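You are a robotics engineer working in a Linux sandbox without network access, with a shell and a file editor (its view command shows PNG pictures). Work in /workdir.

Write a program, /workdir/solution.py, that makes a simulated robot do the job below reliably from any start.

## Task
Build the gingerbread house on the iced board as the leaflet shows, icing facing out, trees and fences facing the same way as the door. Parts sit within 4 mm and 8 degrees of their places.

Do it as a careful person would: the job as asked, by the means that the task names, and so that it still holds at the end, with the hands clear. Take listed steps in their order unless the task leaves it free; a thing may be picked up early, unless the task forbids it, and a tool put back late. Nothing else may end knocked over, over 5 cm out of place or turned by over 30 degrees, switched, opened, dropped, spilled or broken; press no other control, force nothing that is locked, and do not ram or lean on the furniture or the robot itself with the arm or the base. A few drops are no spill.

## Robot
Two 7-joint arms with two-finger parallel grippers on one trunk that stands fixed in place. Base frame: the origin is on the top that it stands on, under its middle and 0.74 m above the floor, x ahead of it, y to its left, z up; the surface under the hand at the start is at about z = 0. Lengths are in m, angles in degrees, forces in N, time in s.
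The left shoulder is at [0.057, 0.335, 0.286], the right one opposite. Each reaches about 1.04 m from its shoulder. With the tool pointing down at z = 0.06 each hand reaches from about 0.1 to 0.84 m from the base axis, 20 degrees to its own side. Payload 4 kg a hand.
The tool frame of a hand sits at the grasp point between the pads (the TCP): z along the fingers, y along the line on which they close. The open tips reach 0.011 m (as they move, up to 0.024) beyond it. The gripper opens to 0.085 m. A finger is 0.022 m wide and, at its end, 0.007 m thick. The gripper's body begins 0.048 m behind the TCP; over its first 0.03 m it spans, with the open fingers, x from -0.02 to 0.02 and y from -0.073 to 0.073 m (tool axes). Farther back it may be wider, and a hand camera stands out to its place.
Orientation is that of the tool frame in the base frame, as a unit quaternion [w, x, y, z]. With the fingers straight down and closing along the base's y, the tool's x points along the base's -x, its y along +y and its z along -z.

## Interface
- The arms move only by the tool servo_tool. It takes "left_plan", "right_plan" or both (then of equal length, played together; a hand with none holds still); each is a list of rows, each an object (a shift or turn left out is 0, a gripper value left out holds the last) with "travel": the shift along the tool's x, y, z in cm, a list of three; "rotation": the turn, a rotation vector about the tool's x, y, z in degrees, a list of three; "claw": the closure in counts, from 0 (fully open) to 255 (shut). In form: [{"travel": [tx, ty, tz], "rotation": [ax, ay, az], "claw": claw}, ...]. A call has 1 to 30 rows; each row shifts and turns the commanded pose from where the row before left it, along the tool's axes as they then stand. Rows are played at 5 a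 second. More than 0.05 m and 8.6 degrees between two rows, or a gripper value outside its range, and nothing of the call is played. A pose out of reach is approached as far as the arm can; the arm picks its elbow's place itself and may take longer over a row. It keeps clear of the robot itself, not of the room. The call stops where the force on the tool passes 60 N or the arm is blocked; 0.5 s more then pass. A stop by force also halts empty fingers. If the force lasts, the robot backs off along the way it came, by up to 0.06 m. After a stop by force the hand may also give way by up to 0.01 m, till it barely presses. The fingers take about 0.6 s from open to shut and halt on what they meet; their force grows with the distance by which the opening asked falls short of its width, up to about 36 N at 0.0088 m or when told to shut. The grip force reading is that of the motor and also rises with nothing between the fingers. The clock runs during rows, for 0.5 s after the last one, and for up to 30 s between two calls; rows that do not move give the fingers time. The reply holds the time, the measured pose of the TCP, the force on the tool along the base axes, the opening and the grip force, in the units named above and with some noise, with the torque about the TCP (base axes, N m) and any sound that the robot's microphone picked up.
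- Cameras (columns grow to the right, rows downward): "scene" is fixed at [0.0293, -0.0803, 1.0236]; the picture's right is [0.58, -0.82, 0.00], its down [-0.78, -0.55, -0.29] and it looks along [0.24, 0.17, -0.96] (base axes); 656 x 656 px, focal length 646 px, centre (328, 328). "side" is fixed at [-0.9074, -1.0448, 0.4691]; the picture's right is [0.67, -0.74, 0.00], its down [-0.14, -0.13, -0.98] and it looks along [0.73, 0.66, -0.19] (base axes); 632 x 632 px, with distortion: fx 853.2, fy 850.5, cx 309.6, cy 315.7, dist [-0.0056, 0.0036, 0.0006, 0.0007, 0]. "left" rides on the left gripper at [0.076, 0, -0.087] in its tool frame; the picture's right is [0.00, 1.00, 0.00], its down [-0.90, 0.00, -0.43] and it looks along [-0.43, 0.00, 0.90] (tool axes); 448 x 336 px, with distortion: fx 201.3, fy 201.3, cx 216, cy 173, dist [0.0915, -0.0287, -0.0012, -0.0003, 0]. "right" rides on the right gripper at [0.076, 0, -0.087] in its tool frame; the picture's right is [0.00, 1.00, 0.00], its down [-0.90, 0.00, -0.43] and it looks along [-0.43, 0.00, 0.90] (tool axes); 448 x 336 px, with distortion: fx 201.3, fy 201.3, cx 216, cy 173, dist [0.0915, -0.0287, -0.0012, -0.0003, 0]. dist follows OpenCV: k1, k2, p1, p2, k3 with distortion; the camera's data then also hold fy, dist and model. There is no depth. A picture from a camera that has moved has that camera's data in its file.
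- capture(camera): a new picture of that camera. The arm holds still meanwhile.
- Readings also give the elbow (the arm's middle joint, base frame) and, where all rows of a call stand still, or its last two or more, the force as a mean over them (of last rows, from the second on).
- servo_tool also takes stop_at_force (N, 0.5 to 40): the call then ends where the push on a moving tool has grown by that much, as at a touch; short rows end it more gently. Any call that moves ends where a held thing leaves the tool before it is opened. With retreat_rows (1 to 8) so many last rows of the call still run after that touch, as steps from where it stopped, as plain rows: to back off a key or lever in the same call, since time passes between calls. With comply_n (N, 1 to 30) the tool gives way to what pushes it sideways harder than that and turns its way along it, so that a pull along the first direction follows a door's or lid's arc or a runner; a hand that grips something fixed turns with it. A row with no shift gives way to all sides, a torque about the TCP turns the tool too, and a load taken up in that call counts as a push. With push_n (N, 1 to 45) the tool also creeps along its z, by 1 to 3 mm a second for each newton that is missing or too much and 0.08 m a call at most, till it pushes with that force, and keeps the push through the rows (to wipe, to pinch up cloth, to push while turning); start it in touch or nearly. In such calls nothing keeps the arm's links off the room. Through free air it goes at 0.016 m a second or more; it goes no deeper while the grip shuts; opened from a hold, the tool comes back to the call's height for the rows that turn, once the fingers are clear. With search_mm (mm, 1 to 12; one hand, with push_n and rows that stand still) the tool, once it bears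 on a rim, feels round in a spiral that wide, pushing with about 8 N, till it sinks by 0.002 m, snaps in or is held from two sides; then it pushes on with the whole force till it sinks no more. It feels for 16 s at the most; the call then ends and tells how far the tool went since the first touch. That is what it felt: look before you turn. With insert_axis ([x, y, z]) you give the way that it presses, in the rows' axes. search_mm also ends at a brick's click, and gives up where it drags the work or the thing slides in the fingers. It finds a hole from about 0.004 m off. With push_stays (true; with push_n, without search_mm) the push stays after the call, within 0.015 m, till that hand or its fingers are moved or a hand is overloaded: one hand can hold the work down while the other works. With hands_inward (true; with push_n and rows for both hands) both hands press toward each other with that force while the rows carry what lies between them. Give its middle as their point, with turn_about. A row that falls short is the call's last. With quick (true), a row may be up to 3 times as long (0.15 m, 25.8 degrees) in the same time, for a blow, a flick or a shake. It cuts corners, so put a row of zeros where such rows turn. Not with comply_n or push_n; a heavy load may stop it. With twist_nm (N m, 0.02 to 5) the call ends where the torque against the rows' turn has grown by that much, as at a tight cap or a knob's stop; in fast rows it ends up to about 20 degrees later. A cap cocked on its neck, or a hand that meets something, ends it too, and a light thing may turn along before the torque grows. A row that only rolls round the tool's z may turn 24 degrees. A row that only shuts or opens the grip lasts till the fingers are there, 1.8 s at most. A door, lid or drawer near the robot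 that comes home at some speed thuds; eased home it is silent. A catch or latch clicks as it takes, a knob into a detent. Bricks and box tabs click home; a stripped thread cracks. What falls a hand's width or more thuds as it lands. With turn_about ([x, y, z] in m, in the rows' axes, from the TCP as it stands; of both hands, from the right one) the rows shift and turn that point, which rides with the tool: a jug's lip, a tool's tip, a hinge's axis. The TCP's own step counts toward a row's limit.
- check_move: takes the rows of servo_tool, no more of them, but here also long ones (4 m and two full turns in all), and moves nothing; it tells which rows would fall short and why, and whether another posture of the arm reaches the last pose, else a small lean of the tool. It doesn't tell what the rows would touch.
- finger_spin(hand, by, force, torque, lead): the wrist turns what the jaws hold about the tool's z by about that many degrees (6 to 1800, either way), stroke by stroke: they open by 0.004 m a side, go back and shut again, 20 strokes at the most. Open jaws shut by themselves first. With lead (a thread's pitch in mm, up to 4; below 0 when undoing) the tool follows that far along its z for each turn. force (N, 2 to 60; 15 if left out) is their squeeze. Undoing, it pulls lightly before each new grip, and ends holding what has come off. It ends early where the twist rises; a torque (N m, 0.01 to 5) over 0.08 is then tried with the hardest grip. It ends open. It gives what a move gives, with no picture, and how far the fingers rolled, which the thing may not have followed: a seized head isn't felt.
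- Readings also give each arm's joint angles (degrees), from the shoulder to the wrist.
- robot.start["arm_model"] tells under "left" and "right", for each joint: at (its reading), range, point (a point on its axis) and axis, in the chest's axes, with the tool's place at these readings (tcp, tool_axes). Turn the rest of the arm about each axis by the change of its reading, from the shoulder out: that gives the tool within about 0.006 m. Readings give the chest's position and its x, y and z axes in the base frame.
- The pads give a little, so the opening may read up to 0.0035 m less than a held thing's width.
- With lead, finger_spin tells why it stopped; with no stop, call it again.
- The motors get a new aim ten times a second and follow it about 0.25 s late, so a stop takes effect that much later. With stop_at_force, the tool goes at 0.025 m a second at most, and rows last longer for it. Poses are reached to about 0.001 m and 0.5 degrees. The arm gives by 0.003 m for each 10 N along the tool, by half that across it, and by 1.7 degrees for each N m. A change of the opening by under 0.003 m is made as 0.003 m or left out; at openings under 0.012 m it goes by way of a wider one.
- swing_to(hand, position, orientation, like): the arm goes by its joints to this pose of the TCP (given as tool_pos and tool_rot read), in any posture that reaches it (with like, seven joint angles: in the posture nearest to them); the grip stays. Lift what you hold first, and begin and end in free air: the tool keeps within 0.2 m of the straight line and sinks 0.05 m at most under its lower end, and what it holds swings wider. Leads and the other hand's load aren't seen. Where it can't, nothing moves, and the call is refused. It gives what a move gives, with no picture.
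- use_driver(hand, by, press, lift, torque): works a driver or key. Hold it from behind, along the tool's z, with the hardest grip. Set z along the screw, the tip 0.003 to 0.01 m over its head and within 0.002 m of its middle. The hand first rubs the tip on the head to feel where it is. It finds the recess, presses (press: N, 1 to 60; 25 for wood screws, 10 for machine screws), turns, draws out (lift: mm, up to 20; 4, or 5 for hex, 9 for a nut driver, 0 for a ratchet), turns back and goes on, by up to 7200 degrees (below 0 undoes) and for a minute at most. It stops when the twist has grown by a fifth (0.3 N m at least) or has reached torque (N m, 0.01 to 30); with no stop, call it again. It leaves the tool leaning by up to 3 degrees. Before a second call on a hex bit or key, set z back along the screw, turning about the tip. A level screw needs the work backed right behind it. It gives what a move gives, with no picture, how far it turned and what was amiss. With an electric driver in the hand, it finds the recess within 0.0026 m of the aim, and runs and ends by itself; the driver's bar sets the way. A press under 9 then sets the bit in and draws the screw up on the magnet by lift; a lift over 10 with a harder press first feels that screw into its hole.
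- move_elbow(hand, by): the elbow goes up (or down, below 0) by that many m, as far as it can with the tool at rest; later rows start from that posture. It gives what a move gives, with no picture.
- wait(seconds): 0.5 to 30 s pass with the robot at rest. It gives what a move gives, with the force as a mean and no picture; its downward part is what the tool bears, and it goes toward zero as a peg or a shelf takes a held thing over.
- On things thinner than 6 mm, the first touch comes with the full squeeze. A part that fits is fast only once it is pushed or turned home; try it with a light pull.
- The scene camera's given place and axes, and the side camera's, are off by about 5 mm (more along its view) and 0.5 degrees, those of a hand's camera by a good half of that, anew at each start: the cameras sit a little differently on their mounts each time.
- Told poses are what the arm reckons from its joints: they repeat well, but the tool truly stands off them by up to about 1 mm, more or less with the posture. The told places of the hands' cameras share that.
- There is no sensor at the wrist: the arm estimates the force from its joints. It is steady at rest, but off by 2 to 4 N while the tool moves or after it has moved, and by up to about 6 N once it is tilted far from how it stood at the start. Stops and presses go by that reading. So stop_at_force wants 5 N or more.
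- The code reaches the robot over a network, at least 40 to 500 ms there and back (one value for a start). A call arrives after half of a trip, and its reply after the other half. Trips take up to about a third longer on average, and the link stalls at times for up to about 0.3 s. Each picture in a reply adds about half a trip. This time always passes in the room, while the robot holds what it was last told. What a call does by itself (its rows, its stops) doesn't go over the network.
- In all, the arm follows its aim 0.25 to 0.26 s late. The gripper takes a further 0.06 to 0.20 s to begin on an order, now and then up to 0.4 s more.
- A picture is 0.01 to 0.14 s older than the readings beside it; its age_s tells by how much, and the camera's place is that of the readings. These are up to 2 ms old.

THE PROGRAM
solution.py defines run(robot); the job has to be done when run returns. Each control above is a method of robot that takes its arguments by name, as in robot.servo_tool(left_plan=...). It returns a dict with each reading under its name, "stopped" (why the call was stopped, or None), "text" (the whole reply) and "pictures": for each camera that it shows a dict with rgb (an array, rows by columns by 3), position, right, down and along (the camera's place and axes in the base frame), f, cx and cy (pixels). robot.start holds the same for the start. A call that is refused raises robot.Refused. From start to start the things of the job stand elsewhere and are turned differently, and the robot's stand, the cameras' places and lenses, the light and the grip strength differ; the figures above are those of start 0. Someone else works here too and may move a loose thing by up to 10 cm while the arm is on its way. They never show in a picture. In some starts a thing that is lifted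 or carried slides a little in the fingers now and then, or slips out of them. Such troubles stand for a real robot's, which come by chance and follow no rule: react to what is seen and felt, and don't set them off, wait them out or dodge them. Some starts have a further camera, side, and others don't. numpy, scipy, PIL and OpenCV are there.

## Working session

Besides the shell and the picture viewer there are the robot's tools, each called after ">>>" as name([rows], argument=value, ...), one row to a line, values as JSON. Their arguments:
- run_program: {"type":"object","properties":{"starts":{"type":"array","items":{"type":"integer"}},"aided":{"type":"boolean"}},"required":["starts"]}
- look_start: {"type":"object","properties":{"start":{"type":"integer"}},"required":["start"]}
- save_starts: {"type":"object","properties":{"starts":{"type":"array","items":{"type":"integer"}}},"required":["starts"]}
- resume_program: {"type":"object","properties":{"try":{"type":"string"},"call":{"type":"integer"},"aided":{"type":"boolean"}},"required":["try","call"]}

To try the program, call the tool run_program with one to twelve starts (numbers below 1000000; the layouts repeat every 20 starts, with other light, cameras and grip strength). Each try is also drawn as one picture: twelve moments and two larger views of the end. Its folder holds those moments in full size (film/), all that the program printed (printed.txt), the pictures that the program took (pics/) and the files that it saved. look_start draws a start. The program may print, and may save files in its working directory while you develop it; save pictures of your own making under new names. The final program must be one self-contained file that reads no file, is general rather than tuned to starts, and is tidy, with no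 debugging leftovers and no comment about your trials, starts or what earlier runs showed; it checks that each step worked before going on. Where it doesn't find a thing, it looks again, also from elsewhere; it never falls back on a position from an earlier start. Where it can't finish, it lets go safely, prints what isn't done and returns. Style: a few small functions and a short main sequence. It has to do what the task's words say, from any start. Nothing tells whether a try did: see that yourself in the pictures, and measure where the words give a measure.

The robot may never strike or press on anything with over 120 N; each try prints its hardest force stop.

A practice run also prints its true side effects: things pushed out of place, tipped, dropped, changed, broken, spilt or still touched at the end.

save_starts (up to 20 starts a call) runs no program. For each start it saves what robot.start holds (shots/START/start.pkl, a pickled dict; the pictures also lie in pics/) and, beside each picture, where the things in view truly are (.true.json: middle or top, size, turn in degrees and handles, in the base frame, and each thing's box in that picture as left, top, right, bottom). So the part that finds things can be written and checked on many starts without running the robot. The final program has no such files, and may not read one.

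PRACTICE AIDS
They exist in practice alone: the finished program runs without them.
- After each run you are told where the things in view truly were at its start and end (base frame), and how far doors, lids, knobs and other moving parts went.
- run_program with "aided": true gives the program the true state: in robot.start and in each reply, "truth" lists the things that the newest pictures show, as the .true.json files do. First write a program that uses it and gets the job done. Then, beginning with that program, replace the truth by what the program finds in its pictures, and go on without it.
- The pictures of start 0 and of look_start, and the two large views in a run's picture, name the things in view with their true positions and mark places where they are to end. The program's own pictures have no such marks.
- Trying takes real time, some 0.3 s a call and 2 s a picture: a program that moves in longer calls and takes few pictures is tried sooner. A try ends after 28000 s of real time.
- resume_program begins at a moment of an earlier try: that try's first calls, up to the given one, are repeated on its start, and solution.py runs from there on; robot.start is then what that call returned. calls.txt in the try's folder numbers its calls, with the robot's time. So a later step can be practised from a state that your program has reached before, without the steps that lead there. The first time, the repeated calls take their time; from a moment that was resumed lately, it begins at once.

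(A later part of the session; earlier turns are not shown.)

```bash
cd /workdir/dev; ls; wc -l p*.py dbg.py; cat build.sh res.sh sum.sh; ./sum.sh 022
```

```text
M0.pkl
a.txt
b.txt
ba.py
base.py
build.sh
col.py
dbg.py
e1.py
e2.py
e3.py
e4.py
e5.py
e6.py
e7.py
f2.py
face.py
lib.py
mont.py
o1.txt
o2.txt
o3.txt
old
p1_geom.py
p2_see.py
p3_arm.py
p4_site.py
p5_plan.py
p6_work.py
plot.py
r.py
res.sh
sim.py
sub.py
sum.sh
t1.py
t10.py
t11.py
t12.py
t13.py
t2.py
t20.py
t21.py
t22.py
t23.py
t24.py
t25.py
t26.py
t27.py
t28.py
t3.py
t4.py
t5.py
t6.py
t7.py
t8.py
t9.py
vb.py
vf.py
vis0.py
vr.py
wall.npy
  324 p1_geom.py
  350 p2_see.py
  405 p3_arm.py
  208 p4_site.py
  208 p5_plan.py
  250 p6_work.py
   14 plot.py
   90 dbg.py
 1849 total
#!/bin/bash
cd /workdir/dev
if [ "$1" = final ]; then cat p1_geom.py p2_see.py p3_arm.py p4_site.py p5_plan.py p6_work.py | grep -v '# DEV$' > ../solution.py
else cat p1_geom.py p2_see.py p3_arm.py p4_site.py p5_plan.py p6_work.py dbg.py "$@" > ../solution.py; fi
python -c "exec(open('../solution.py').read())" && wc -l ../solution.py; python -m pyflakes ../solution.py 2>/dev/null | head
#!/bin/bash
# res.sh RUN N LIMIT : build a version that resumes from state N of RUN
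cd /workdir/dev; echo "RESUME = '/workdir/runs/$1/state$2.pkl'; LIMIT = $3" > r.py; ./build.sh r.py
python -c "import pickle; print('call', pickle.load(open('/workdir/runs/$1/state$2.pkl','rb'))['calls'])"
#!/bin/bash
for d in /workdir/runs/$1*; do echo "== $(basename $d) missed: $(awk '/STEP/{s=$5" "$6} /MISSED/{printf "%s, ", s}' $d/say.txt)"
grep -E 'TROUBLE|MISSING|REFUSED|slid\?|straighten\].*gap=[0-9]\.|doubt [2-9]|heard' $d/say.txt | cut -c1-${W:-130} | head -${N:-12}; grep TRUE $d/say.txt | tail -1 | cut -c1-220; tail -1 $d/say.txt; done
== 022_start1 missed: lollipop , lollipop , lollipop , 
 603 #266 p77   slid? 77/116 79/120 [-1.4  1.2 -0.3] ypr [-0.3 -0.6  0.1]
 686 #301 p83   slid? 118/174 119/172 [0.7 0.1 0.8] ypr [ 0.1 -0.3  0.8]
 698 #311 p85   slid? 78/148 88/130 [ 0.2  0.5 -3.4] ypr [-0.3 -0.1  4.1]
1379 #623 p157   watch doubt 2.02 [0.16 0.03 0.12] [ 17.  36.   8. 111. -12.  76. 100.]
1398 #642 p167   TRUE ga[0 0 1]/0 ga[0 0 1]/0 wa[0 0 0]/0 wa[1 0 0]/0 ro[0 1 0]/40 ro[ 0 -1  0]/40 ch[0 0 0]/0 tr[-1  0  0]/0 tr[0 1 0]/0 lo[-1  1  0]/0 fe[0 1 0]/0 fe[-1  0  0]/0
1450 #661 p170 cpu 289
== 022_start12 missed: 
 526 #256 p75   slid? 110/181 110/181 [-0.5 -0.1  0.6] ypr [ 0.2  0.  -0. ]
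 536 #266 p77   slid? 96/168 96/168 [ 0.4 -0.4 -0.3] ypr [-0.6 -0.7 -0.4]
 604 #297 p81   slid? 120/220 120/220 [ 0.9 -0.2  1.1] ypr [0.  0.  0.1]
 607 #300 p83   slid? 71/155 75/156 [-0.4  0.  -0.5] ypr [ 0.   0.1 -0.2]
 617 #310 p85   slid? 56/137 56/137 [ 0.6  1.6 -0.1] ypr [-0.3  0.3  1.4]
 697 #348 p91   slid? 46/74 46/74 [-0.1 -0.2  0.5] ypr [ 0.1 -0.2  0.4]
 928 #465 p119 TROUBLE the right arm was stopped: stopped in row 5 (right hand): the held thing left the tool; the commanded pose 
1094 #521 p136 TROUBLE the right arm was stopped: stopped in row 2 (right hand): the force on the tool changed by as much as was a
1244 #572 p153 TROUBLE the right arm was stopped: stopped in row 2 (right hand): the force on the tool changed by as much as was a
1394 #623 p170 TROUBLE the right arm was stopped: stopped in row 2 (right hand): the force on the tool changed by as much as was a
 869 #450 p117   TRUE ga[0 1 1]/0 ga[0 0 1]/0 wa[0 0 0]/0 wa[2 0 0]/0 ro[0 2 0]/40 ro[ 0 -1  0]/40 ch[0 0 0]/0 tr[0 0 0]/0 tr[0 0 0]/0
1436 #639 p173 cpu 446
== 022_start2 missed: 
 699 #297 p81   slid? 112/169 112/169 [-0.4 -0.1 -0.5] ypr [ 0.2  0.2 -0. ]
 704 #300 p83   slid? 91/136 91/136 [ 0.4 -0.   0.1] ypr [-0.1  0.2  0.1]
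 713 #307 p85   slid? 83/142 88/150 [-1.  -1.2 -0.8] ypr [-0.2 -0.2  0.4]
 805 #351 p93   slid? 78/117 84/119 [-1.2 -1.4  0.2] ypr [ 1.6  3.2 -3.7]
1524 #639 p157   TRUE ga[0 1 1]/0 ga[ 1 -1  1]/0 wa[0 0 0]/0 wa[ 0 -1  0]/0 ro[1 1 0]/40 ro[-1 -1  0]/40 ch[0 0 0]/0 tr[ 1 -1  0]/0 tr[0 0 0]/0 lo[0 0 0]/0 fe[1 1 0]/0 fe[1 1 0]/0
1572 #657 p160 cpu 408
== 022_start3 missed: 
 587 #311 p81   slid? 107/176 112/176 [-0.   0.   1.9] ypr [-0.3 -0.4  0. ]
 590 #314 p83   slid? 75/128 75/128 [ 0.1 -0.1 -0.4] ypr [ 0.3 -0.3 -0. ]
 598 #324 p85   slid? 73/139 73/139 [ 0.3 -1.3  0.1] ypr [0.  0.2 1.3]
1081 #599 p153   TRUE ga[-1  0  1]/0 ga[ 0 -1  1]/0 wa[1 0 0]/0 wa[-1 -1  0]/0 ro[0 0 0]/40 ro[-1 -1  0]/40 ch[ 0 -1  0]/0 tr[ 0 -1  0]/0 tr[-1  0  0]/0 lo[ 0 -2  0]/4 fe[0 1 0]/0 fe[-1  1  0]/0
1128 #619 p156 cpu 135
```

```bash
cd /workdir/dev; cat p1_geom.py
```

```text
from contextlib import contextmanager
from dataclasses import dataclass
from functools import lru_cache
from itertools import islice, product

import cv2
import numpy as np
from scipy.ndimage import map_coordinates
from scipy.spatial import cKDTree
from scipy.spatial.transform import Rotation

MM = 0.001
UP = np.array([0.0, 0.0, 1.0])
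inv = np.linalg.inv
norm = np.linalg.norm


# ---------------------------------------------------------------- poses

def unit(v):
    return np.asarray(v, float) / (norm(v, axis=-1, keepdims=True) + 1e-12)


def frame(axes=np.eye(3), origin=(0, 0, 0)):
    T = np.eye(4)
    T[:3, :3], T[:3, 3] = axes, origin
    return T


def shift(x=0.0, y=0.0, z=0.0):
    return frame(origin=(x, y, z))


def turn(axis, degrees):
    return frame(Rotation.from_euler(axis, degrees, degrees=True).as_matrix())


def motion(twist):
    """The pose that a shift and a rotation vector stand for."""
    return frame(Rotation.from_rotvec(twist[3:]).as_matrix(), twist[:3])


def twist_of(T):
    return np.r_[T[:3, 3], Rotation.from_matrix(T[:3, :3]).as_rotvec()]


def adjoint(T):
    R = T[:3, :3]
    return np.block([[R, np.cross(T[:3, 3], R.T).T], [np.zeros((3, 3)), R]])


def carry(T, points):
    return np.asarray(points) @ T[:3, :3].T + T[:3, 3]


def apart(A, B):
    """Distance (m) and angle (degrees) between two poses."""
    d = twist_of(inv(A) @ B)
    return norm(d[:3]), np.degrees(norm(d[3:]))


def spread(mm, degrees):
    """Six standard deviations of a pose."""
    return np.r_[np.broadcast_to(mm, 3) * MM, np.radians(np.broadcast_to(degrees, 3))]


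DOWN = turn("y", 180)
LYING = turn("x", 90)


# ---------------------------------------------------------------- shapes

def rectangle(x0, x1, z0, z1):
    return [(x0, z0), (x1, z0), (x1, z1), (x0, z1)]


def circle(radius, x=0, z=0):
    angles = np.radians(np.arange(0, 360, 30))
    return np.c_[x + radius * np.cos(angles), z + radius * np.sin(angles)]


def mirrored(right_half):
    return right_half + [(-x, z) for x, z in right_half[::-1] if x]


class Prism:
    """An outline (x, z in mm, anticlockwise) drawn out along y, with rounded edges."""

    def __init__(self, outline, thickness, colour=None, radius=0.6, place=np.eye(4)):
        self.colour, self.radius, self.place = colour, radius * MM, place
        outline = np.array(outline, float) * MM
        along = unit(np.roll(outline, -1, 0) - outline)
        self.normals = np.c_[along[:, 1], -along[:, 0]]
        before = np.roll(self.normals, 1, 0)
        mitre = (self.normals + before) / (1 + (self.normals * before).sum(1, keepdims=True))
        self.core = outline - self.radius * mitre
        self.half = thickness * MM / 2 - self.radius
        self.corners = carry(place, [[(x, y, z) for x, z in outline] for y in np.array([-0.5, 0.5]) * thickness * MM])

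    def edges(self, step):
        """Rows of point, direction and the two normals that meet there, along all convex edges."""
        rows, y = [], np.array([0.0, 1.0, 0.0])
        core, normals = np.insert(self.core, 1, 0, 1), np.insert(self.normals, 1, 0, 1)
        for i, (a, b) in enumerate(zip(core, np.roll(core, -1, 0))):
            lines = [(a + s * self.half * y, b + s * self.half * y, normals[i], s * y) for s in (-1, 1)]
            if np.cross(normals[i], normals[i - 1])[1] > 0:
                lines.append((a - self.half * y, a + self.half * y, normals[i - 1], normals[i]))
            for p, q, first, second in lines:
                n = int(np.ceil(norm(q - p) / step))
                rows += [(p + (q - p) * (k + 0.5) / n, unit(q - p), first, second) for k in range(n)]
        rows = np.array(rows) @ self.place[:3, :3].T
        rows[:, 0] += self.place[:3, 3]
        return rows

    def distance(self, points):
        """Signed distance of points from the surface."""
        p = carry(inv(self.place), points)
        side = np.roll(self.core, -1, 0) - self.core
        w = p[:, None, ::2] - self.core
        t = np.clip((w * side).sum(2) / (side * side).sum(1), 0, 1)
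        across = norm(w - t[..., None] * side, axis=2).min(1)
        spans = (w[..., 1] >= 0) != (w[..., 1] >= side[:, 1])
        left = (side[:, 0] * w[..., 1] > side[:, 1] * w[..., 0]) == (side[:, 1] > 0)
        across[(spans & left).sum(1) % 2 == 1] *= -1
        d = np.c_[across, abs(p[:, 1]) - self.half]
        return norm(d.clip(0), axis=1) + d.max(1).clip(max=0) - self.radius


class Shape:
    def __init__(self, *prisms, step=2.5):
        self.prisms = prisms
        edges = [p.edges(step * MM) for p in prisms]
        self.edges = np.concatenate(edges)
        self.radii = np.concatenate([[p.radius] * len(e) for p, e in zip(prisms, edges)])
        self.colours = np.concatenate([[p.colour] * len(e) for p, e in zip(prisms, edges)])
        self.outward = unit(self.edges[:, 2] + self.edges[:, 3])
        self.skin = self.edges[:, 0] + self.radii[:, None] * self.outward
        self.low, self.high = self.skin.min(0), self.skin.max(0)
        self.middle, self.colour = (self.low + self.high) / 2, prisms[0].colour

    def distance(self, points):
        return np.min([p.distance(points) for p in self.prisms], axis=0)

    def filling(self, step, depth=0.0):
        """A grid of points that lie at least this deep inside."""
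        counts = np.round((self.high - self.low) / step).clip(1).astype(int)
        grid = self.low + (np.indices(counts).reshape(3, -1).T + 0.5) / counts * (self.high - self.low)
        return grid[self.distance(grid) < -depth]

    def probes(self, count=70):
        """Pairs of points just inside and just outside, and the colour inside."""
        pick = np.random.default_rng(0).permutation(len(self.skin))[:count]
        skin, out = self.skin[pick], self.outward[pick]
        return skin - 3.5 * MM * out, skin + 6 * MM * out, self.colours[pick]

    def rim(self, eye):
        """The outline as seen from eye: points, outward normals and colours."""
        point, along, first, second = self.edges.transpose(1, 0, 2)
        sight = unit(point - eye)
        on = ((first * sight).sum(1) > 0) != ((second * sight).sum(1) > 0)
        out = unit(np.cross(sight, along))
        out *= np.sign((out * (first + second)).sum(1))[:, None]
        return (point + self.radii[:, None] * out)[on], out[on], along[on], self.colours[on]


class Sheet(Shape):
    """A white thing that is known by the edges in one of its faces: rows of point, outward normal and direction."""

    def __init__(self, prism, marks, margin):
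        super().__init__(prism, step=20)
        self.marks, self.margin = np.array(marks).transpose(1, 0, 2), margin * MM

    def rim(self, eye):
        return (*self.marks, np.full(self.marks.shape[1], "white"))

    def probes(self, count=110):
        points, out, _ = self.marks[:, np.random.default_rng(0).permutation(self.marks.shape[1])[:count]]
        return points - self.margin * out, points + self.margin * out, np.full(len(points), "white")


def border(x, y, width, depth, sign, step=4):
    """Marks round a rectangle (mm) that is white inside (sign 1) or outside (sign -1)."""
    rows = []
    for out in np.array([(1, 0, 0), (-1, 0, 0), (0, 1, 0), (0, -1, 0)]):
        along = out[[1, 0, 2]]
        reach, length = abs(out) @ (width, depth, 0) / 2, abs(along) @ (width, depth, 0) / 2
        for t in np.linspace(2 - length, length - 2, int(2 * length / step) + 1):
            rows.append((((x, y, 0) + out * reach + along * t) * MM, out * sign, along))
    return rows


def iced_board():
    """The origin is the middle of its top, and the fences stand at -y."""
    cuts = [(0, 35, 90.6, 97.6), (26, -52, 6.5, 6.5), (-66, -52, 19, 7.6), (66, -52, 19, 7.6),
            (-52, -94, 61, 7.6), (52, -94, 61, 7.6)]
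    marks = border(0, 0, 196, 224, 1) + border(0, 35, 75.4, 82.4, 1) + [m for cut in cuts for m in border(*cut, -1)]
    return Sheet(Prism(rectangle(-98, 98, -18, 0), 224, "white"), marks, 4.2)


def leaflet():
    """The origin is the middle of its lower edge, and it leans toward +x."""
    lean = turn("y", -60.5)[:3, :3]
    marks = [np.array(m) @ lean.T for m in border(152, 0, 304, 420, 1, 8) if m[0][0] < 0.2]
    return Sheet(Prism([(0, 0), (193, 0), (150, 265)], 420, "white"), marks, 8)


class Part(Shape):
    """A kind of piece, with its origin under its middle and z up as it stands in the house.

    holds: upright tool poses at the places for the pads, each with the width there; leans: how far the tool may
    lean about its closing axis; floor: the finger tips stay above it; sunk: how deep it sits in the board;
    rest: how it stands or lies at first. Lengths are given in mm.
    """

    def __init__(self, name, prisms, holds, leans=(0, 15, 30, 45), floor=-1000, sunk=0, rest=np.eye(4)):
        super().__init__(*prisms)
        self.name, self.holds, self.leans, self.rest = name, holds, leans, rest
        self.floor, self.sunk, self.flat = floor * MM, sunk * MM, len(prisms) == 1 and sunk > 0


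def hold(x, z, width, heading=0, rest=np.eye(4)):
    return inv(rest) @ shift(x * MM, 0, z * MM) @ turn("z", heading) @ DOWN, width * MM


PLATE = dict(leans=(0, 8, 16, 30), floor=15, sunk=12, rest=shift(z=6 * MM))


def plate(name, right_half, holds, colour="brown"):
    """A flat biscuit that stands in a rack, with its icing toward -y."""
    return Part(name, [Prism(mirrored(right_half), 7, colour)], [hold(x, z, 7) for x, z in holds], **PLATE)


def gumdrop(x, colour):
    return Prism(np.r_[circle(9, x, 15)[:7], circle(9, x, 9)[6:], [(x + 9, 9)]], 18, colour, 8.6)


class Lollipop(Part):
    """A ball on a stick. The stick is as pale as the board, so its edges are known by any contrast."""

    def __init__(self):
        rest = shift(z=11 * MM) @ turn("y", 82) @ shift(z=-57 * MM)
        prisms = [Prism(circle(11, 0, 57), 22, "red", 10.5), Prism(circle(3), 47, "white", 0.3, shift(z=23.5 * MM) @ LYING)]
        holds = [hold(0, 11, 22, 0, rest), hold(-23, 7, 68, 90, rest)]
        super().__init__("lollipop", prisms, holds, (0, 10, 22, 29, 37, 44, 52, 59, 66), sunk=12, rest=rest)

    def rim(self, eye):
        centre = 57 * MM * UP
        side = unit(np.cross(eye, UP))
        below = unit(np.cross(centre - eye, side))
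        angles = np.radians(np.arange(40, 321, 14))[:, None]
        ball = np.cos(angles) * below * -np.sign(below[2]) + np.sin(angles) * side
        stick = [(z * MM * UP + 3 * MM * s * side, s * side, UP) for z in range(2, 44, 2) for s in (1, -1)]
        end = unit(np.cross(side, UP)) * np.sign(np.cross(side, UP) @ eye) * np.sign(eye[2])
        tip = [(2.2 * MM * unit(end + t * side), -UP, np.cross(UP, unit(end + t * side))) for t in (-0.5, 0, 0.5)]
        rows = np.r_[np.stack([centre + 11 * MM * ball, ball, np.cross(ball, unit(centre - eye))], 1), stick, tip]
        return (*rows.transpose(1, 0, 2), np.where(np.arange(len(rows)) < len(ball), "red", "any"))


class Wall(Part):
    """Between the gables its outline is brown on brown, so the bars of its two windows count as edges too."""

    def __init__(self):
        super().__init__("wall", [Prism(rectangle(-41, 41, 0, 64), 7, "brown")], [hold(0, 48, 7)], **PLATE)
        x, z, steps = np.array([1.0, 0, 0]), UP, (-7, -5, -3, 3, 5, 7)
        self.bars = np.array([((np.array([middle, -3.8, 36]) + bar * across + step * along) * MM, across, along)
                              for middle in (-19.3, 19.3) for across, along, pitch in ((x, z, 10), (z, x, 11))
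                              for bar in (-pitch, 0, pitch) for step in steps]).transpose(1, 0, 2)

    def rim(self, eye):
        outline = super().rim(eye)
        if unit(eye - self.middle)[1] > -0.55:
            return outline
        return [np.concatenate(pair) for pair in zip(outline, (*self.bars, np.full(self.bars.shape[1], "icing")))]


GABLE = plate("gable", [(45, 0), (45, 46), (56.5, 56.5), (61.3, 62.2), (56.6, 66.2), (52, 61), (0, 104.7)], [(0, 82)])
WALL = Wall()
TREE = plate("tree", [(9, 0), (9, 18), (21, 18), (14, 35), (16, 35), (9, 51), (11, 51), (0, 70)], [(0, 48), (0, 56)], "green")
FENCE = plate("fence", [(30, 0), (30, 33), (24, 38), (18, 33), (12, 38), (6, 33), (0, 38)], [(0, 28), (0, 34), (-12, 34), (12, 34)])
SLAB = Part("roof slab", [Prism(rectangle(-59, 59, 0, 7), 66, "brown"), gumdrop(-42, "yellow"), gumdrop(0, "red"),
                          gumdrop(42, "yellow")], [hold(0, 4, 66)], floor=1.5)
CHIMNEY = Part("chimney", [Prism([(0, 13), (16, 0), (16, 38), (-16, 38), (-16, 0)], 22, "red")],
               [hold(0, 27, 22), hold(0, 27, 32, 90)], floor=16)
LOLLIPOP = Lollipop()
BOARD = iced_board()
LEAFLET = leaflet()
WINDOW_WALL = Shape(Prism([(193, 0), (400, 0), (400, 1200), (150, 1200), (150, 280), (193, 280)], 3000), step=900)
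UNSEEN = Shape(Prism([(-900, 0), (400, 0), (400, 280), (130, 280), (35, 115), (-900, 115)], 3000), step=900)
POST = Shape(Prism(circle(58), 70, place=shift(z=0.035) @ LYING),
             Prism([(-110, 60), (78, 60), (78, 112), (10, 112), (-120, 900), (-170, 900)], 52), step=900)


def reach_of_tips(gap):
    """How far the finger tips stand beyond the TCP at this opening."""
    return np.sqrt(0.05715 ** 2 - (gap / 2 - 0.0049) ** 2) - 0.0332


@lru_cache(None)
def gripper(gap_mm):
    """Fingers, links and palm in the tool frame."""
    y, z = gap_mm / 2, reach_of_tips(gap_mm * MM) / MM
    finger = [(y, z), (y, z - 38), (y - 1, z - 56), (y + 28, z - 60), (y + 26, z - 49), (y + 13, z - 40), (y + 12, z - 7), (y + 7, z)]
    inner = [(y, z - 42), (5, -78), (21, -78), (y + 16, z - 42)]
    outer = [(y + 20, z - 52), (min(y + 28, 52), -96), (63, -100), (66, -84), (y + 32, z - 51)]
    prisms = [Prism(rectangle(-44, 44, -150, -70), 70, place=turn("z", 90))]
    for side in (90, -90):
        prisms += [Prism(outline, width, place=turn("z", side)) for outline, width in ((finger, 22), (inner, 39), (outer, 28))]
    shape = Shape(*prisms, step=7)
    shape.skin = np.r_[shape.skin, shape.filling(0.013)]
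    shape.skin = shape.skin[shape.skin[:, 2] > -0.105]
    return shape


@dataclass(eq=False)
class Body:
    """share: how much of its outline the pictures showed when it was found; step: the one that set it in the house."""
    shape: Shape
    pose: np.ndarray
    share: float = 0.7
    step: object = None

    @property
    def middle(self):
        return carry(self.pose, self.shape.middle)
```

```bash
cd /workdir/dev; cat p3_arm.py
```

```text
# ---------------------------------------------------------------- arms

class Trouble(Exception):
    """A step did not go as it should."""


LENS = frame(np.column_stack([[0, 1, 0], unit([-0.902, 0, -0.431]), unit([-0.431, 0, 0.902])]), (0.076, 0, -0.087))
HAND_BALLS = np.array([(0.084, 0, -0.103, 0.03), (0.06, 0, -0.12, 0.025), (-0.04, 0, -0.11, 0.028), (0, 0, -0.12, 0.046),
                       (0.055, 0.025, -0.165, 0.032), (0.055, -0.025, -0.165, 0.032)])
OPEN = 0.085


def between(A, B, count):
    """Poses along the straight line from A to B."""
    spin = twist_of(inv(A) @ B)[3:]
    return np.array([frame(A[:3, :3] @ Rotation.from_rotvec(spin * t).as_matrix(), A[:3, 3] + t * (B - A)[:3, 3])
                     for t in np.arange(1, count + 1) / count])


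def viewpoint(target, distance, heading, tilt, roll):
    """The tool pose whose camera looks at a point toward a heading, tilted from straight down."""
    sight = turn("z", heading) @ turn("y", -tilt) @ DOWN @ turn("z", 90 + roll) @ shift(z=-distance)
    return shift(*target) @ sight @ turn("x", -13) @ inv(LENS)


class Kinematics:
    def __init__(self, model, chest):
        self.at, self.limits = np.array(model["at"]), np.array(model["range"])
        self.points, self.axes = np.array(model["point"]) + chest, unit(model["axis"])
        self.tool = frame(np.array(model["tool_axes"]).T, model["tcp"] + chest)
        self.repertoire = self.low_postures(300000)

    def low_postures(self, count):
        """Of so many postures drawn at random, the easy ones that have the camera low over the table, with its poses."""
        draw = np.random.default_rng(0)
        q = draw.uniform([-70, -20, 0, 15, 0, 0, -165], [105, 85, 0, 142, 0, 0, 165], (count, 7))
        q[:, [2, 4, 5]] = draw.normal(0, [25, 45, 40], (count, 3))
        q[:, 5] += 180 - q[:, 1] - q[:, 3]
        lenses = np.concatenate([self.chain(some)[2] for some in np.array_split(q, 30)]) @ LENS
        keep = (abs(lenses[:, 2, 3] - 0.2) < 0.12) & (self.slack(q).min(1) > 10)
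        return q[keep], lenses[keep]

    def chain(self, q):
        """The joints' places and axes and the tool's pose, for rows of joint angles."""
        R, t, points, axes = np.tile(np.eye(3), (len(q), 1, 1)), np.zeros((len(q), 3)), [], []
        for point, axis, angle in zip(self.points, self.axes, np.radians(q - self.at).T[..., None, None]):
            points.append(R @ point + t)
            axes.append(R @ axis)
            K = np.cross(axis, np.eye(3)).T
            R = R @ (np.eye(3) + np.sin(angle) * K + (1 - np.cos(angle)) * (K @ K))
            t = points[-1] - R @ point
        tool = np.tile(np.eye(4), (len(q), 1, 1))
        tool[:, :3, :3], tool[:, :3, 3] = R, t
        return np.stack(points, 1), np.stack(axes, 1), tool @ self.tool

    def solve(self, goals, q, rounds=25):
        """Joint angles near q that reach the goals, and which of them do."""
        q = np.array(q, float)
        for _ in range(rounds):
            points, axes, tool = self.chain(q)
            error = np.c_[(goals - tool)[:, :3, 3], 0.15 * np.cross(tool[:, :3, :3], goals[:, :3, :3], axis=1).sum(2)]
            J = np.concatenate([np.cross(axes, tool[:, None, :3, 3] - points), 0.3 * axes], 2)
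            step = np.degrees(J @ np.linalg.solve(J.transpose(0, 2, 1) @ J + 1e-4 * np.eye(6), error[..., None]))[..., 0]
            q += step / (abs(step).max(1, keepdims=True) / 20).clip(1)
            q[:, 1::2] = q[:, 1::2].clip(*self.limits[1::2].T)
        return q, (norm(error, axis=1) < 0.5 * MM) & ((tool * goals)[:, :3, :3].sum((1, 2)) > 2)

    def slack(self, q):
        return np.minimum(q - self.limits[:, 0], self.limits[:, 1] - q)

    def strain(self, q):
        """How awkward postures are: near the joints' ends, twisted, or with a low elbow."""
        slack = self.slack(q)
        cost = (((35 - slack).clip(0) / 25) ** 2).sum(1) + 0.3 * ((q[:, [2, 4]] / 90) ** 2).sum(1)
        cost += ((0.55 - self.chain(q)[0][:, 3, 2]).clip(0) / 0.1) ** 2 + ((15 - q[:, 5]).clip(0) / 20) ** 2
        return np.where((slack > [8, 8, 8, 3, 8, 4, 10]).all(1), cost, np.inf)

    def postures(self, goals):
        """For each goal the least awkward joint angles and their strain (infinite if out of reach)."""
        swivels = np.array([0, 25, -25, 55, -55, 90, -90])
        goals = np.repeat(goals, len(swivels), 0)
        swivel = np.resize(swivels, len(goals))
        wrist = goals[:, :3, 3] - 0.31 * goals[:, :3, 2] - self.points[1]
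        q = np.tile([0.0, 25, 0, 100, 0, 60, 0], (len(goals), 1))
        q[:, 0] = np.degrees(np.arctan2(wrist[:, 1], wrist[:, 0])) * self.axes[0, 2] + 0.75 * swivel
        q[:, 2] = swivel
        _, axes, tool = self.chain(q)
        q[:, 6] = np.degrees(np.arctan2((np.cross(tool[:, :3, 0], goals[:, :3, 0]) * axes[:, 6]).sum(1),
                                        (tool[:, :3, 0] * goals[:, :3, 0]).sum(1)))
        q, reached = self.solve(goals, q)
        q = (q + 180) % 360 - 180
        strain = np.where(reached, self.strain(q), np.inf).reshape(-1, len(swivels))
        best = strain.argmin(1)
        return q[best + len(swivels) * np.arange(len(best))], strain.min(1)

    def balls(self, q):
        """Balls (x, y, z, radius) that enclose the upper arm, forearm and wrist."""
        points = self.chain(q)[0]
        parts = [np.insert(points[:, a] + t * (points[:, b] - points[:, a]), 3, radius, 1)
                 for a, b, radius, n in ((1, 3, 0.06, 9), (3, 5, 0.052, 8), (5, 6, 0.048, 6))
                 for t in np.linspace(0, 1, n)]
        return np.stack(parts, 1)


def hand_balls(tools, gap):
    """Balls that enclose the whole hand, for each tool pose."""
    fingers = [(0, s * (gap / 2 + y), z, r) for s in (-1, 1) for y, z, r in ((0.004, 0.005, 0.02), (0.015, -0.045, 0.035))]
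    balls = np.r_[HAND_BALLS, fingers]
    return np.array([np.c_[carry(T, balls[:, :3]), balls[:, 3]] for T in tools])


def load_balls(tools, load):
    """Small balls on a load (a body in the tool frame, or None), for each tool pose."""
    points = [carry(T @ load.pose, load.shape.skin[::5]) for T in tools] if load else [np.zeros((0, 3))]
    return np.insert(np.concatenate(points), 3, 0.002, 1)


def ball_gap(first, second):
    first, second = first.reshape(-1, 1, 4), second.reshape(1, -1, 4)
    return (norm(first[..., :3] - second[..., :3], axis=2) - first[..., 3] - second[..., 3]).min()


class Room:
    """Where everything is known to stand. Travelling hands keep out of unseen, as loose things may be anywhere in it."""

    def __init__(self):
        self.post, self.loose, self.built = Body(POST, np.eye(4)), [], []
        self.fixed, self.board, self.unseen, self.clutter = [self.post], None, None, None

    @property
    def icing(self):
        """The height under which a piece on the board can't be told from its slot."""
        return self.board.pose[2, 3] + 2 * MM

    def pieces(self, but=None):
        return [piece for piece in self.loose + self.built if piece is not but]

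    def bodies(self, but=None):
        return [body for body in self.fixed + [self.board] if body] + self.pieces(but)

    @contextmanager
    def without(self, piece):
        lists = self.loose, self.built
        self.loose, self.built = [[p for p in pieces if p is not piece] for pieces in lists]
        yield
        self.loose, self.built = lists

    def move_board(self, pose):
        for piece in self.built:
            piece.pose = pose @ inv(self.board.pose) @ piece.pose
        self.board.pose = pose

    def off_clutter(self, balls):
        """Each ball's distance from the things that are seen but not known."""
        return self.clutter.query(balls[:, :3], distance_upper_bound=0.12)[0] - balls[:, 3] - 0.005

    def clearance(self, balls, travelling=False):
        """The least distance between these balls and anything in the room."""
        if travelling or self.clutter is None:
            return distance_from(self.bodies() + [self.unseen] * bool(self.unseen), balls)
        return min(distance_from(self.bodies(), balls), self.off_clutter(balls).min())


def distance_from(bodies, balls, table=True):
    """The least distance, up to 0.05 m, between balls and these bodies or the table."""
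    least = min(0.05, (balls[:, 2] - balls[:, 3]).min() if table else 1)
    for body in bodies:
        local = carry(inv(body.pose), balls[:, :3])
        near = norm(np.maximum(body.shape.low - local, local - body.shape.high).clip(0), axis=1) - balls[:, 3] < least
        if near.any():
            least = min(least, (body.shape.distance(local[near]) - balls[near, 3]).min())
    return least


class Arm:
    def __init__(self, robot, side, room):
        self.robot, self.side, self.room = robot, side, room
        self.kin = Kinematics(robot.start["arm_model"][side], np.array(robot.start["chest position"]))
        self.column = np.array([(*self.kin.points[0, :2], z, 0.055 + 0.015 * (z > 0.27)) for z in np.arange(0, 0.72, 0.05)])
        self.stand = self.column[:6]
        self.camera, self.other, self.load, self.source = Camera(spread(3, 0.4)), None, None, None
        self.note(robot.start)
        self.aim, self.claw = self.tool, 0

    def note(self, reply):
        w, x, y, z = reply[self.side + "_tool_rot"]
        self.tool = frame(Rotation.from_quat([x, y, z, w]).as_matrix(), reply[self.side + "_tool_pos"])
        self.q, self.gap = np.array(reply[self.side + "_joint angles"]), reply[self.side + "_finger_gap"]
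        self.grip = reply[self.side + "_finger_force"]
        self.reply = reply  # DEV
        heard(self)  # DEV
        return reply["stopped"]

    @contextmanager
    def supposing(self, gap):
        actual, self.gap = self.gap, gap
        yield
        self.gap = actual

    def hand(self):
        return Body(gripper(round(self.gap / MM)), self.tool)

    def bulk(self):
        """Balls that enclose this arm, its stand and its hand as they are now."""
        return np.r_[self.stand, self.balls([self.tool], self.q[None], self.gap)[0]]

    def outline(self, tools, q, gap):
        """Balls on the arm and the gripper at these poses, with a margin that grows away from the finger tips."""
        skin = gripper(round(gap / MM)).skin
        margins = 0.05 * (reach_of_tips(gap) - skin[:, 2])
        balls = self.balls(tools, q, gap)[:, :-4].reshape(-1, 4)
        return np.concatenate([balls + [0, 0, 0, 0.004]] + [np.c_[carry(T, skin), margins] for T in tools])

    def off_itself(self, tools, q):
        """The least distance of the hand from its own stand and upper arm at these poses."""
        pairs = zip(hand_balls(tools, self.gap), self.kin.balls(q))
        return min(ball_gap(hand, np.r_[self.stand, links[:7]]) for hand, links in pairs) - 0.005

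    def balls(self, tools, q, gap):
        """Balls that enclose the arm and its hand at these poses."""
        return np.concatenate([self.kin.balls(q), hand_balls(tools, gap)], 1)

    def off_other(self, tools, q, parked=False):
        """The least distance at these poses from the other arm, as it is now or when it is parked."""
        return ball_gap(self.balls(tools, q, self.gap), self.other.column if parked else self.other.bulk())

    def clearance(self, tools, q, travelling=False, load=None):
        """The least distance of the arm and its load from the room at these poses."""
        least = min(self.room.clearance(self.outline(tools, q, self.gap), travelling), self.off_itself(tools, q))
        return min(least, self.room.clearance(load_balls(tools, load))) if load else least

    def glide(self, *goals, step=0.04, **options):
        """Move straight through these poses; tells why the move was stopped, if it was."""
        rows, last = [], self.aim
        for goal in goals:
            distance, angle = apart(last, goal)
            for pose in between(last, goal, int(max(distance / step, angle / 8)) + 1):
                d, last = twist_of(inv(last) @ pose), pose
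                rows.append({"travel": (d[:3] * 100).tolist(), "rotation": np.degrees(d[3:]).tolist()})
        for i in range(0, len(rows), 30):
            stopped = self.note(self.robot.servo_tool(**{self.side + "_plan": rows[i:i + 30]}, **options))
            if stopped:
                self.aim = self.tool
                return stopped
        self.aim = goals[-1]
        return None

    def move(self, *goals, **options):
        stopped = self.glide(*goals, **options)
        if stopped:
            raise Trouble(f"the {self.side} arm was stopped: {stopped}")

    def settle(self, goal):
        """Bring the load's foot closely to where this tool pose has it, making up for what the arm falls short."""
        self.move(shift(*(self.aim - self.tool)[:3, 3] / 2) @ goal)
        for _ in range(3):
            short = ((goal - self.tool) @ self.load.pose)[:3, 3]
            if norm(short) > 0.3 * MM:
                self.move(shift(*0.8 * short) @ self.aim)

    def fingers(self, gap):
        claw = round(255 * (1 - gap / OPEN))
        if claw != self.claw:
            self.claw = claw
            self.note(self.robot.servo_tool(**{self.side + "_plan": [{"claw": claw}]}))

    def pinch(self, width, firm):
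        """Close on a brittle thing, anew and a little further each time, till the grip is about this firm (N)."""
        self.fingers(width)
        for under, enough in ((0.67 * MM, firm), (1.0 * MM, firm / 2), (1.33 * MM, 0)):
            if self.holding() and self.gap > width - under + 1.25 * MM:
                break
            self.fingers(width + 5 * MM)
            self.fingers(width - under)
            say("    pinch", under, self.gap, self.grip)  # DEV
            if self.grip > enough:
                break

    def holding(self):
        return self.grip > 0.8

    def swing(self, goal, q):
        x, y, z, w = Rotation.from_matrix(goal[:3, :3]).as_quat()
        stopped = self.note(self.robot.swing_to(hand=self.side, position=goal[:3, 3].tolist(),
                                                orientation=[w, x, y, z], like=q.tolist()))
        self.aim = self.tool if stopped else goal
        if abs(self.q - q).max() > 12: print("LIKE", self.side, self.q, q.round())  # DEV
        if stopped:
            raise Trouble(f"the {self.side} arm was stopped: {stopped}")

    def look(self):
        data = self.robot.capture(camera=self.side)["pictures"][self.side]
        shot = Shot(data, self.camera, [self.hand(), self.other.hand()], np.r_[self.bulk()[:15], self.other.bulk()[:-4]])
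        keep(shot, self.side)  # DEV
        return shot

    def imagine(self, tool, hands, balls=np.zeros((0, 4))):
        """What a picture from a tool pose would cover, with the grippers and these balls standing as given."""
        shot = Shot(self.robot.start["pictures"][self.side], self.camera, hands, balls)
        shot.told = tool @ LENS
        return shot

    def follow(self, q, poses):
        """The joint angles at these poses when they are reached one by one from q, or None."""
        way = [q]
        for pose in poses:
            q, reached = self.kin.solve(pose[None], way[-1][None], 10)
            if not reached[0] or self.kin.slack(q).min() < 2:
                return None
            way.append(q[0])
        return np.array(way[1:])

    def lifted(self, pose, q, height, load):
        """A clear pose at this height over a pose, if need be drawn toward the middle, and its joint angles; or None."""
        inward = unit([0.3 - pose[0, 3], 0.4 * self.stand[0, 1] - pose[1, 3], 0])
        for aside in (0, 0.04, 0.08):
            line = between(pose, shift(*(max(0, height - pose[2, 3]) * UP + aside * inward)) @ pose, 4)
            way = self.follow(q, line)
            if way is not None and self.clearance(line[-1:], way[-1:], True, load) > 0.01:
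                balls = np.r_[self.outline(line, way, self.gap), load_balls(line, load)]
                if distance_from(self.room.bodies(), balls) > (0.002 if aside else -0.004):
                    return line[-1], way[-1]
        return None

    def between_stops(self, first, last):
        """Tool poses and joint angles on the way by the joints from one stop to the next."""
        way = np.linspace(first[1], last[1], 3 + int(abs(last[1] - first[1]).max() / 7))
        tools = self.kin.chain(way)[2]
        tools[[0, -1]] = first[0], last[0]
        return tools, way

    def is_clear(self, stops, load, alone):
        """Whether the way by these stops has room enough, or about as much as its ends have."""
        tools, way = map(np.concatenate, zip(*map(self.between_stops, stops, stops[1:])))
        ends = tools[[0, -1]], way[[0, -1]]
        if self.off_other(tools, way, alone) < np.clip(self.off_other(*ends, alone) - 0.004, 0.002, 0.015):
            return False
        return self.clearance(tools, way, True, load) > np.clip(self.clearance(*ends, True, load) - 0.005, 0.008, 0.02)

    def route(self, start, q_start, goal, q_goal, load=None, alone=False):
        """The stops (pose, joint angles) of a clear way between two poses: as low as may be, or else with the arm drawn in."""
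        ends = []
        for height in (0, 0.17, 0.2, 0.23, 0.27, 0.32):
            first = self.lifted(start, q_start, height, load)
            last = first and self.lifted(goal, q_goal, height, load)
            if last:
                ends.append((first, last))
                if self.is_clear(ends[-1], load, alone):
                    return ends[-1]
        for (first, last), share, fold in product(ends[::-2], (0.5, 0.75, 0.25, 1, 0), ((0, 104), (20, 85), (-14, 120))):
            q = first[1] + share * (last[1] - first[1])
            q[1:6] = fold[0], 0, fold[1], 0, 180 - sum(fold)
            stops = first, (self.kin.chain(q[None])[2][0], q), last
            if self.is_clear(stops, load, alone):
                return stops
        return None

    def travel(self, goal, q):
        """Take the hand and its load to a pose; tells whether there was a way."""
        stops = self.route(self.aim, self.q, goal, q, self.load)
        if stops is None:
            return False
        if apart(self.aim, stops[0][0])[0] > 0.003:
            self.move(stops[0][0], step=0.025)
        try:
            for tools, way in map(self.between_stops, stops, stops[1:]):
                legs = 1 + int(norm(np.diff(tools[:, :3, 3], axis=0), axis=1).sum() / 0.45)
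                for i in np.linspace(0, len(way) - 1, legs + 1)[1:].astype(int):
                    self.swing(tools[i], way[i])
        except self.robot.Refused as refusal:
            say("REFUSED", refusal, self.q, way[i].round())  # DEV
            return False
        if apart(self.aim, goal)[0] > 0.001:
            self.move(goal, step=0.025)
        return apart(self.tool, goal)[0] < 0.005

    def go_to_any(self, goals, costs=0.0, margin=0.015):
        """Go to the handiest of these poses that is clear; tells whether there was one."""
        goals = np.array(goals)
        postures, strain = self.kin.postures(goals)
        total = strain + costs + abs(postures - self.q).max(1) / 150
        for i in np.argsort(total)[:np.isfinite(total).sum()][:150]:
            pose, q = goals[[i]], postures[[i]]
            if self.off_other(pose, q) > 0.02 and self.clearance(pose, q) > margin and self.travel(pose[0], q[0]):
                return True
        return False

    def view(self, target, distance, heading, tilt, asides=(0, 25, -25, 60, -60, 120, -120, 180), steep=(1, 0.4)):
        """A picture of a point, from as near to this direction as the room allows, or None."""
        options = np.array([(far, aside, s, roll) for far in (0, 0.05) for aside in asides for s in steep for roll in (0, 90, 180, 270)])
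        goals = [viewpoint(target, distance + far, heading + aside, tilt * s, roll) for far, aside, s, roll in options]
        costs = 20 * options[:, 0] + (abs(options[:, 1]) / 60 + 1 - options[:, 2]) * tilt / 20
        return self.look() if self.go_to_any(goals, costs) else None

    def park(self):
        """Go out to the side, clear of the work and of the other arm."""
        side = np.sign(self.kin.points[0, 1])
        goals = [shift(0.2, 0.6 * side, 0.26) @ turn("z", a) @ DOWN for a in range(0, 360, 45)]
        return apart(self.tool, goals[0])[0] < 0.02 or self.go_to_any(goals)

    def clear_the_way(self):
        """Have the other arm park, if need be after this one; tells whether it has."""
        return self.other.park() or (self.park() and self.other.park())
```

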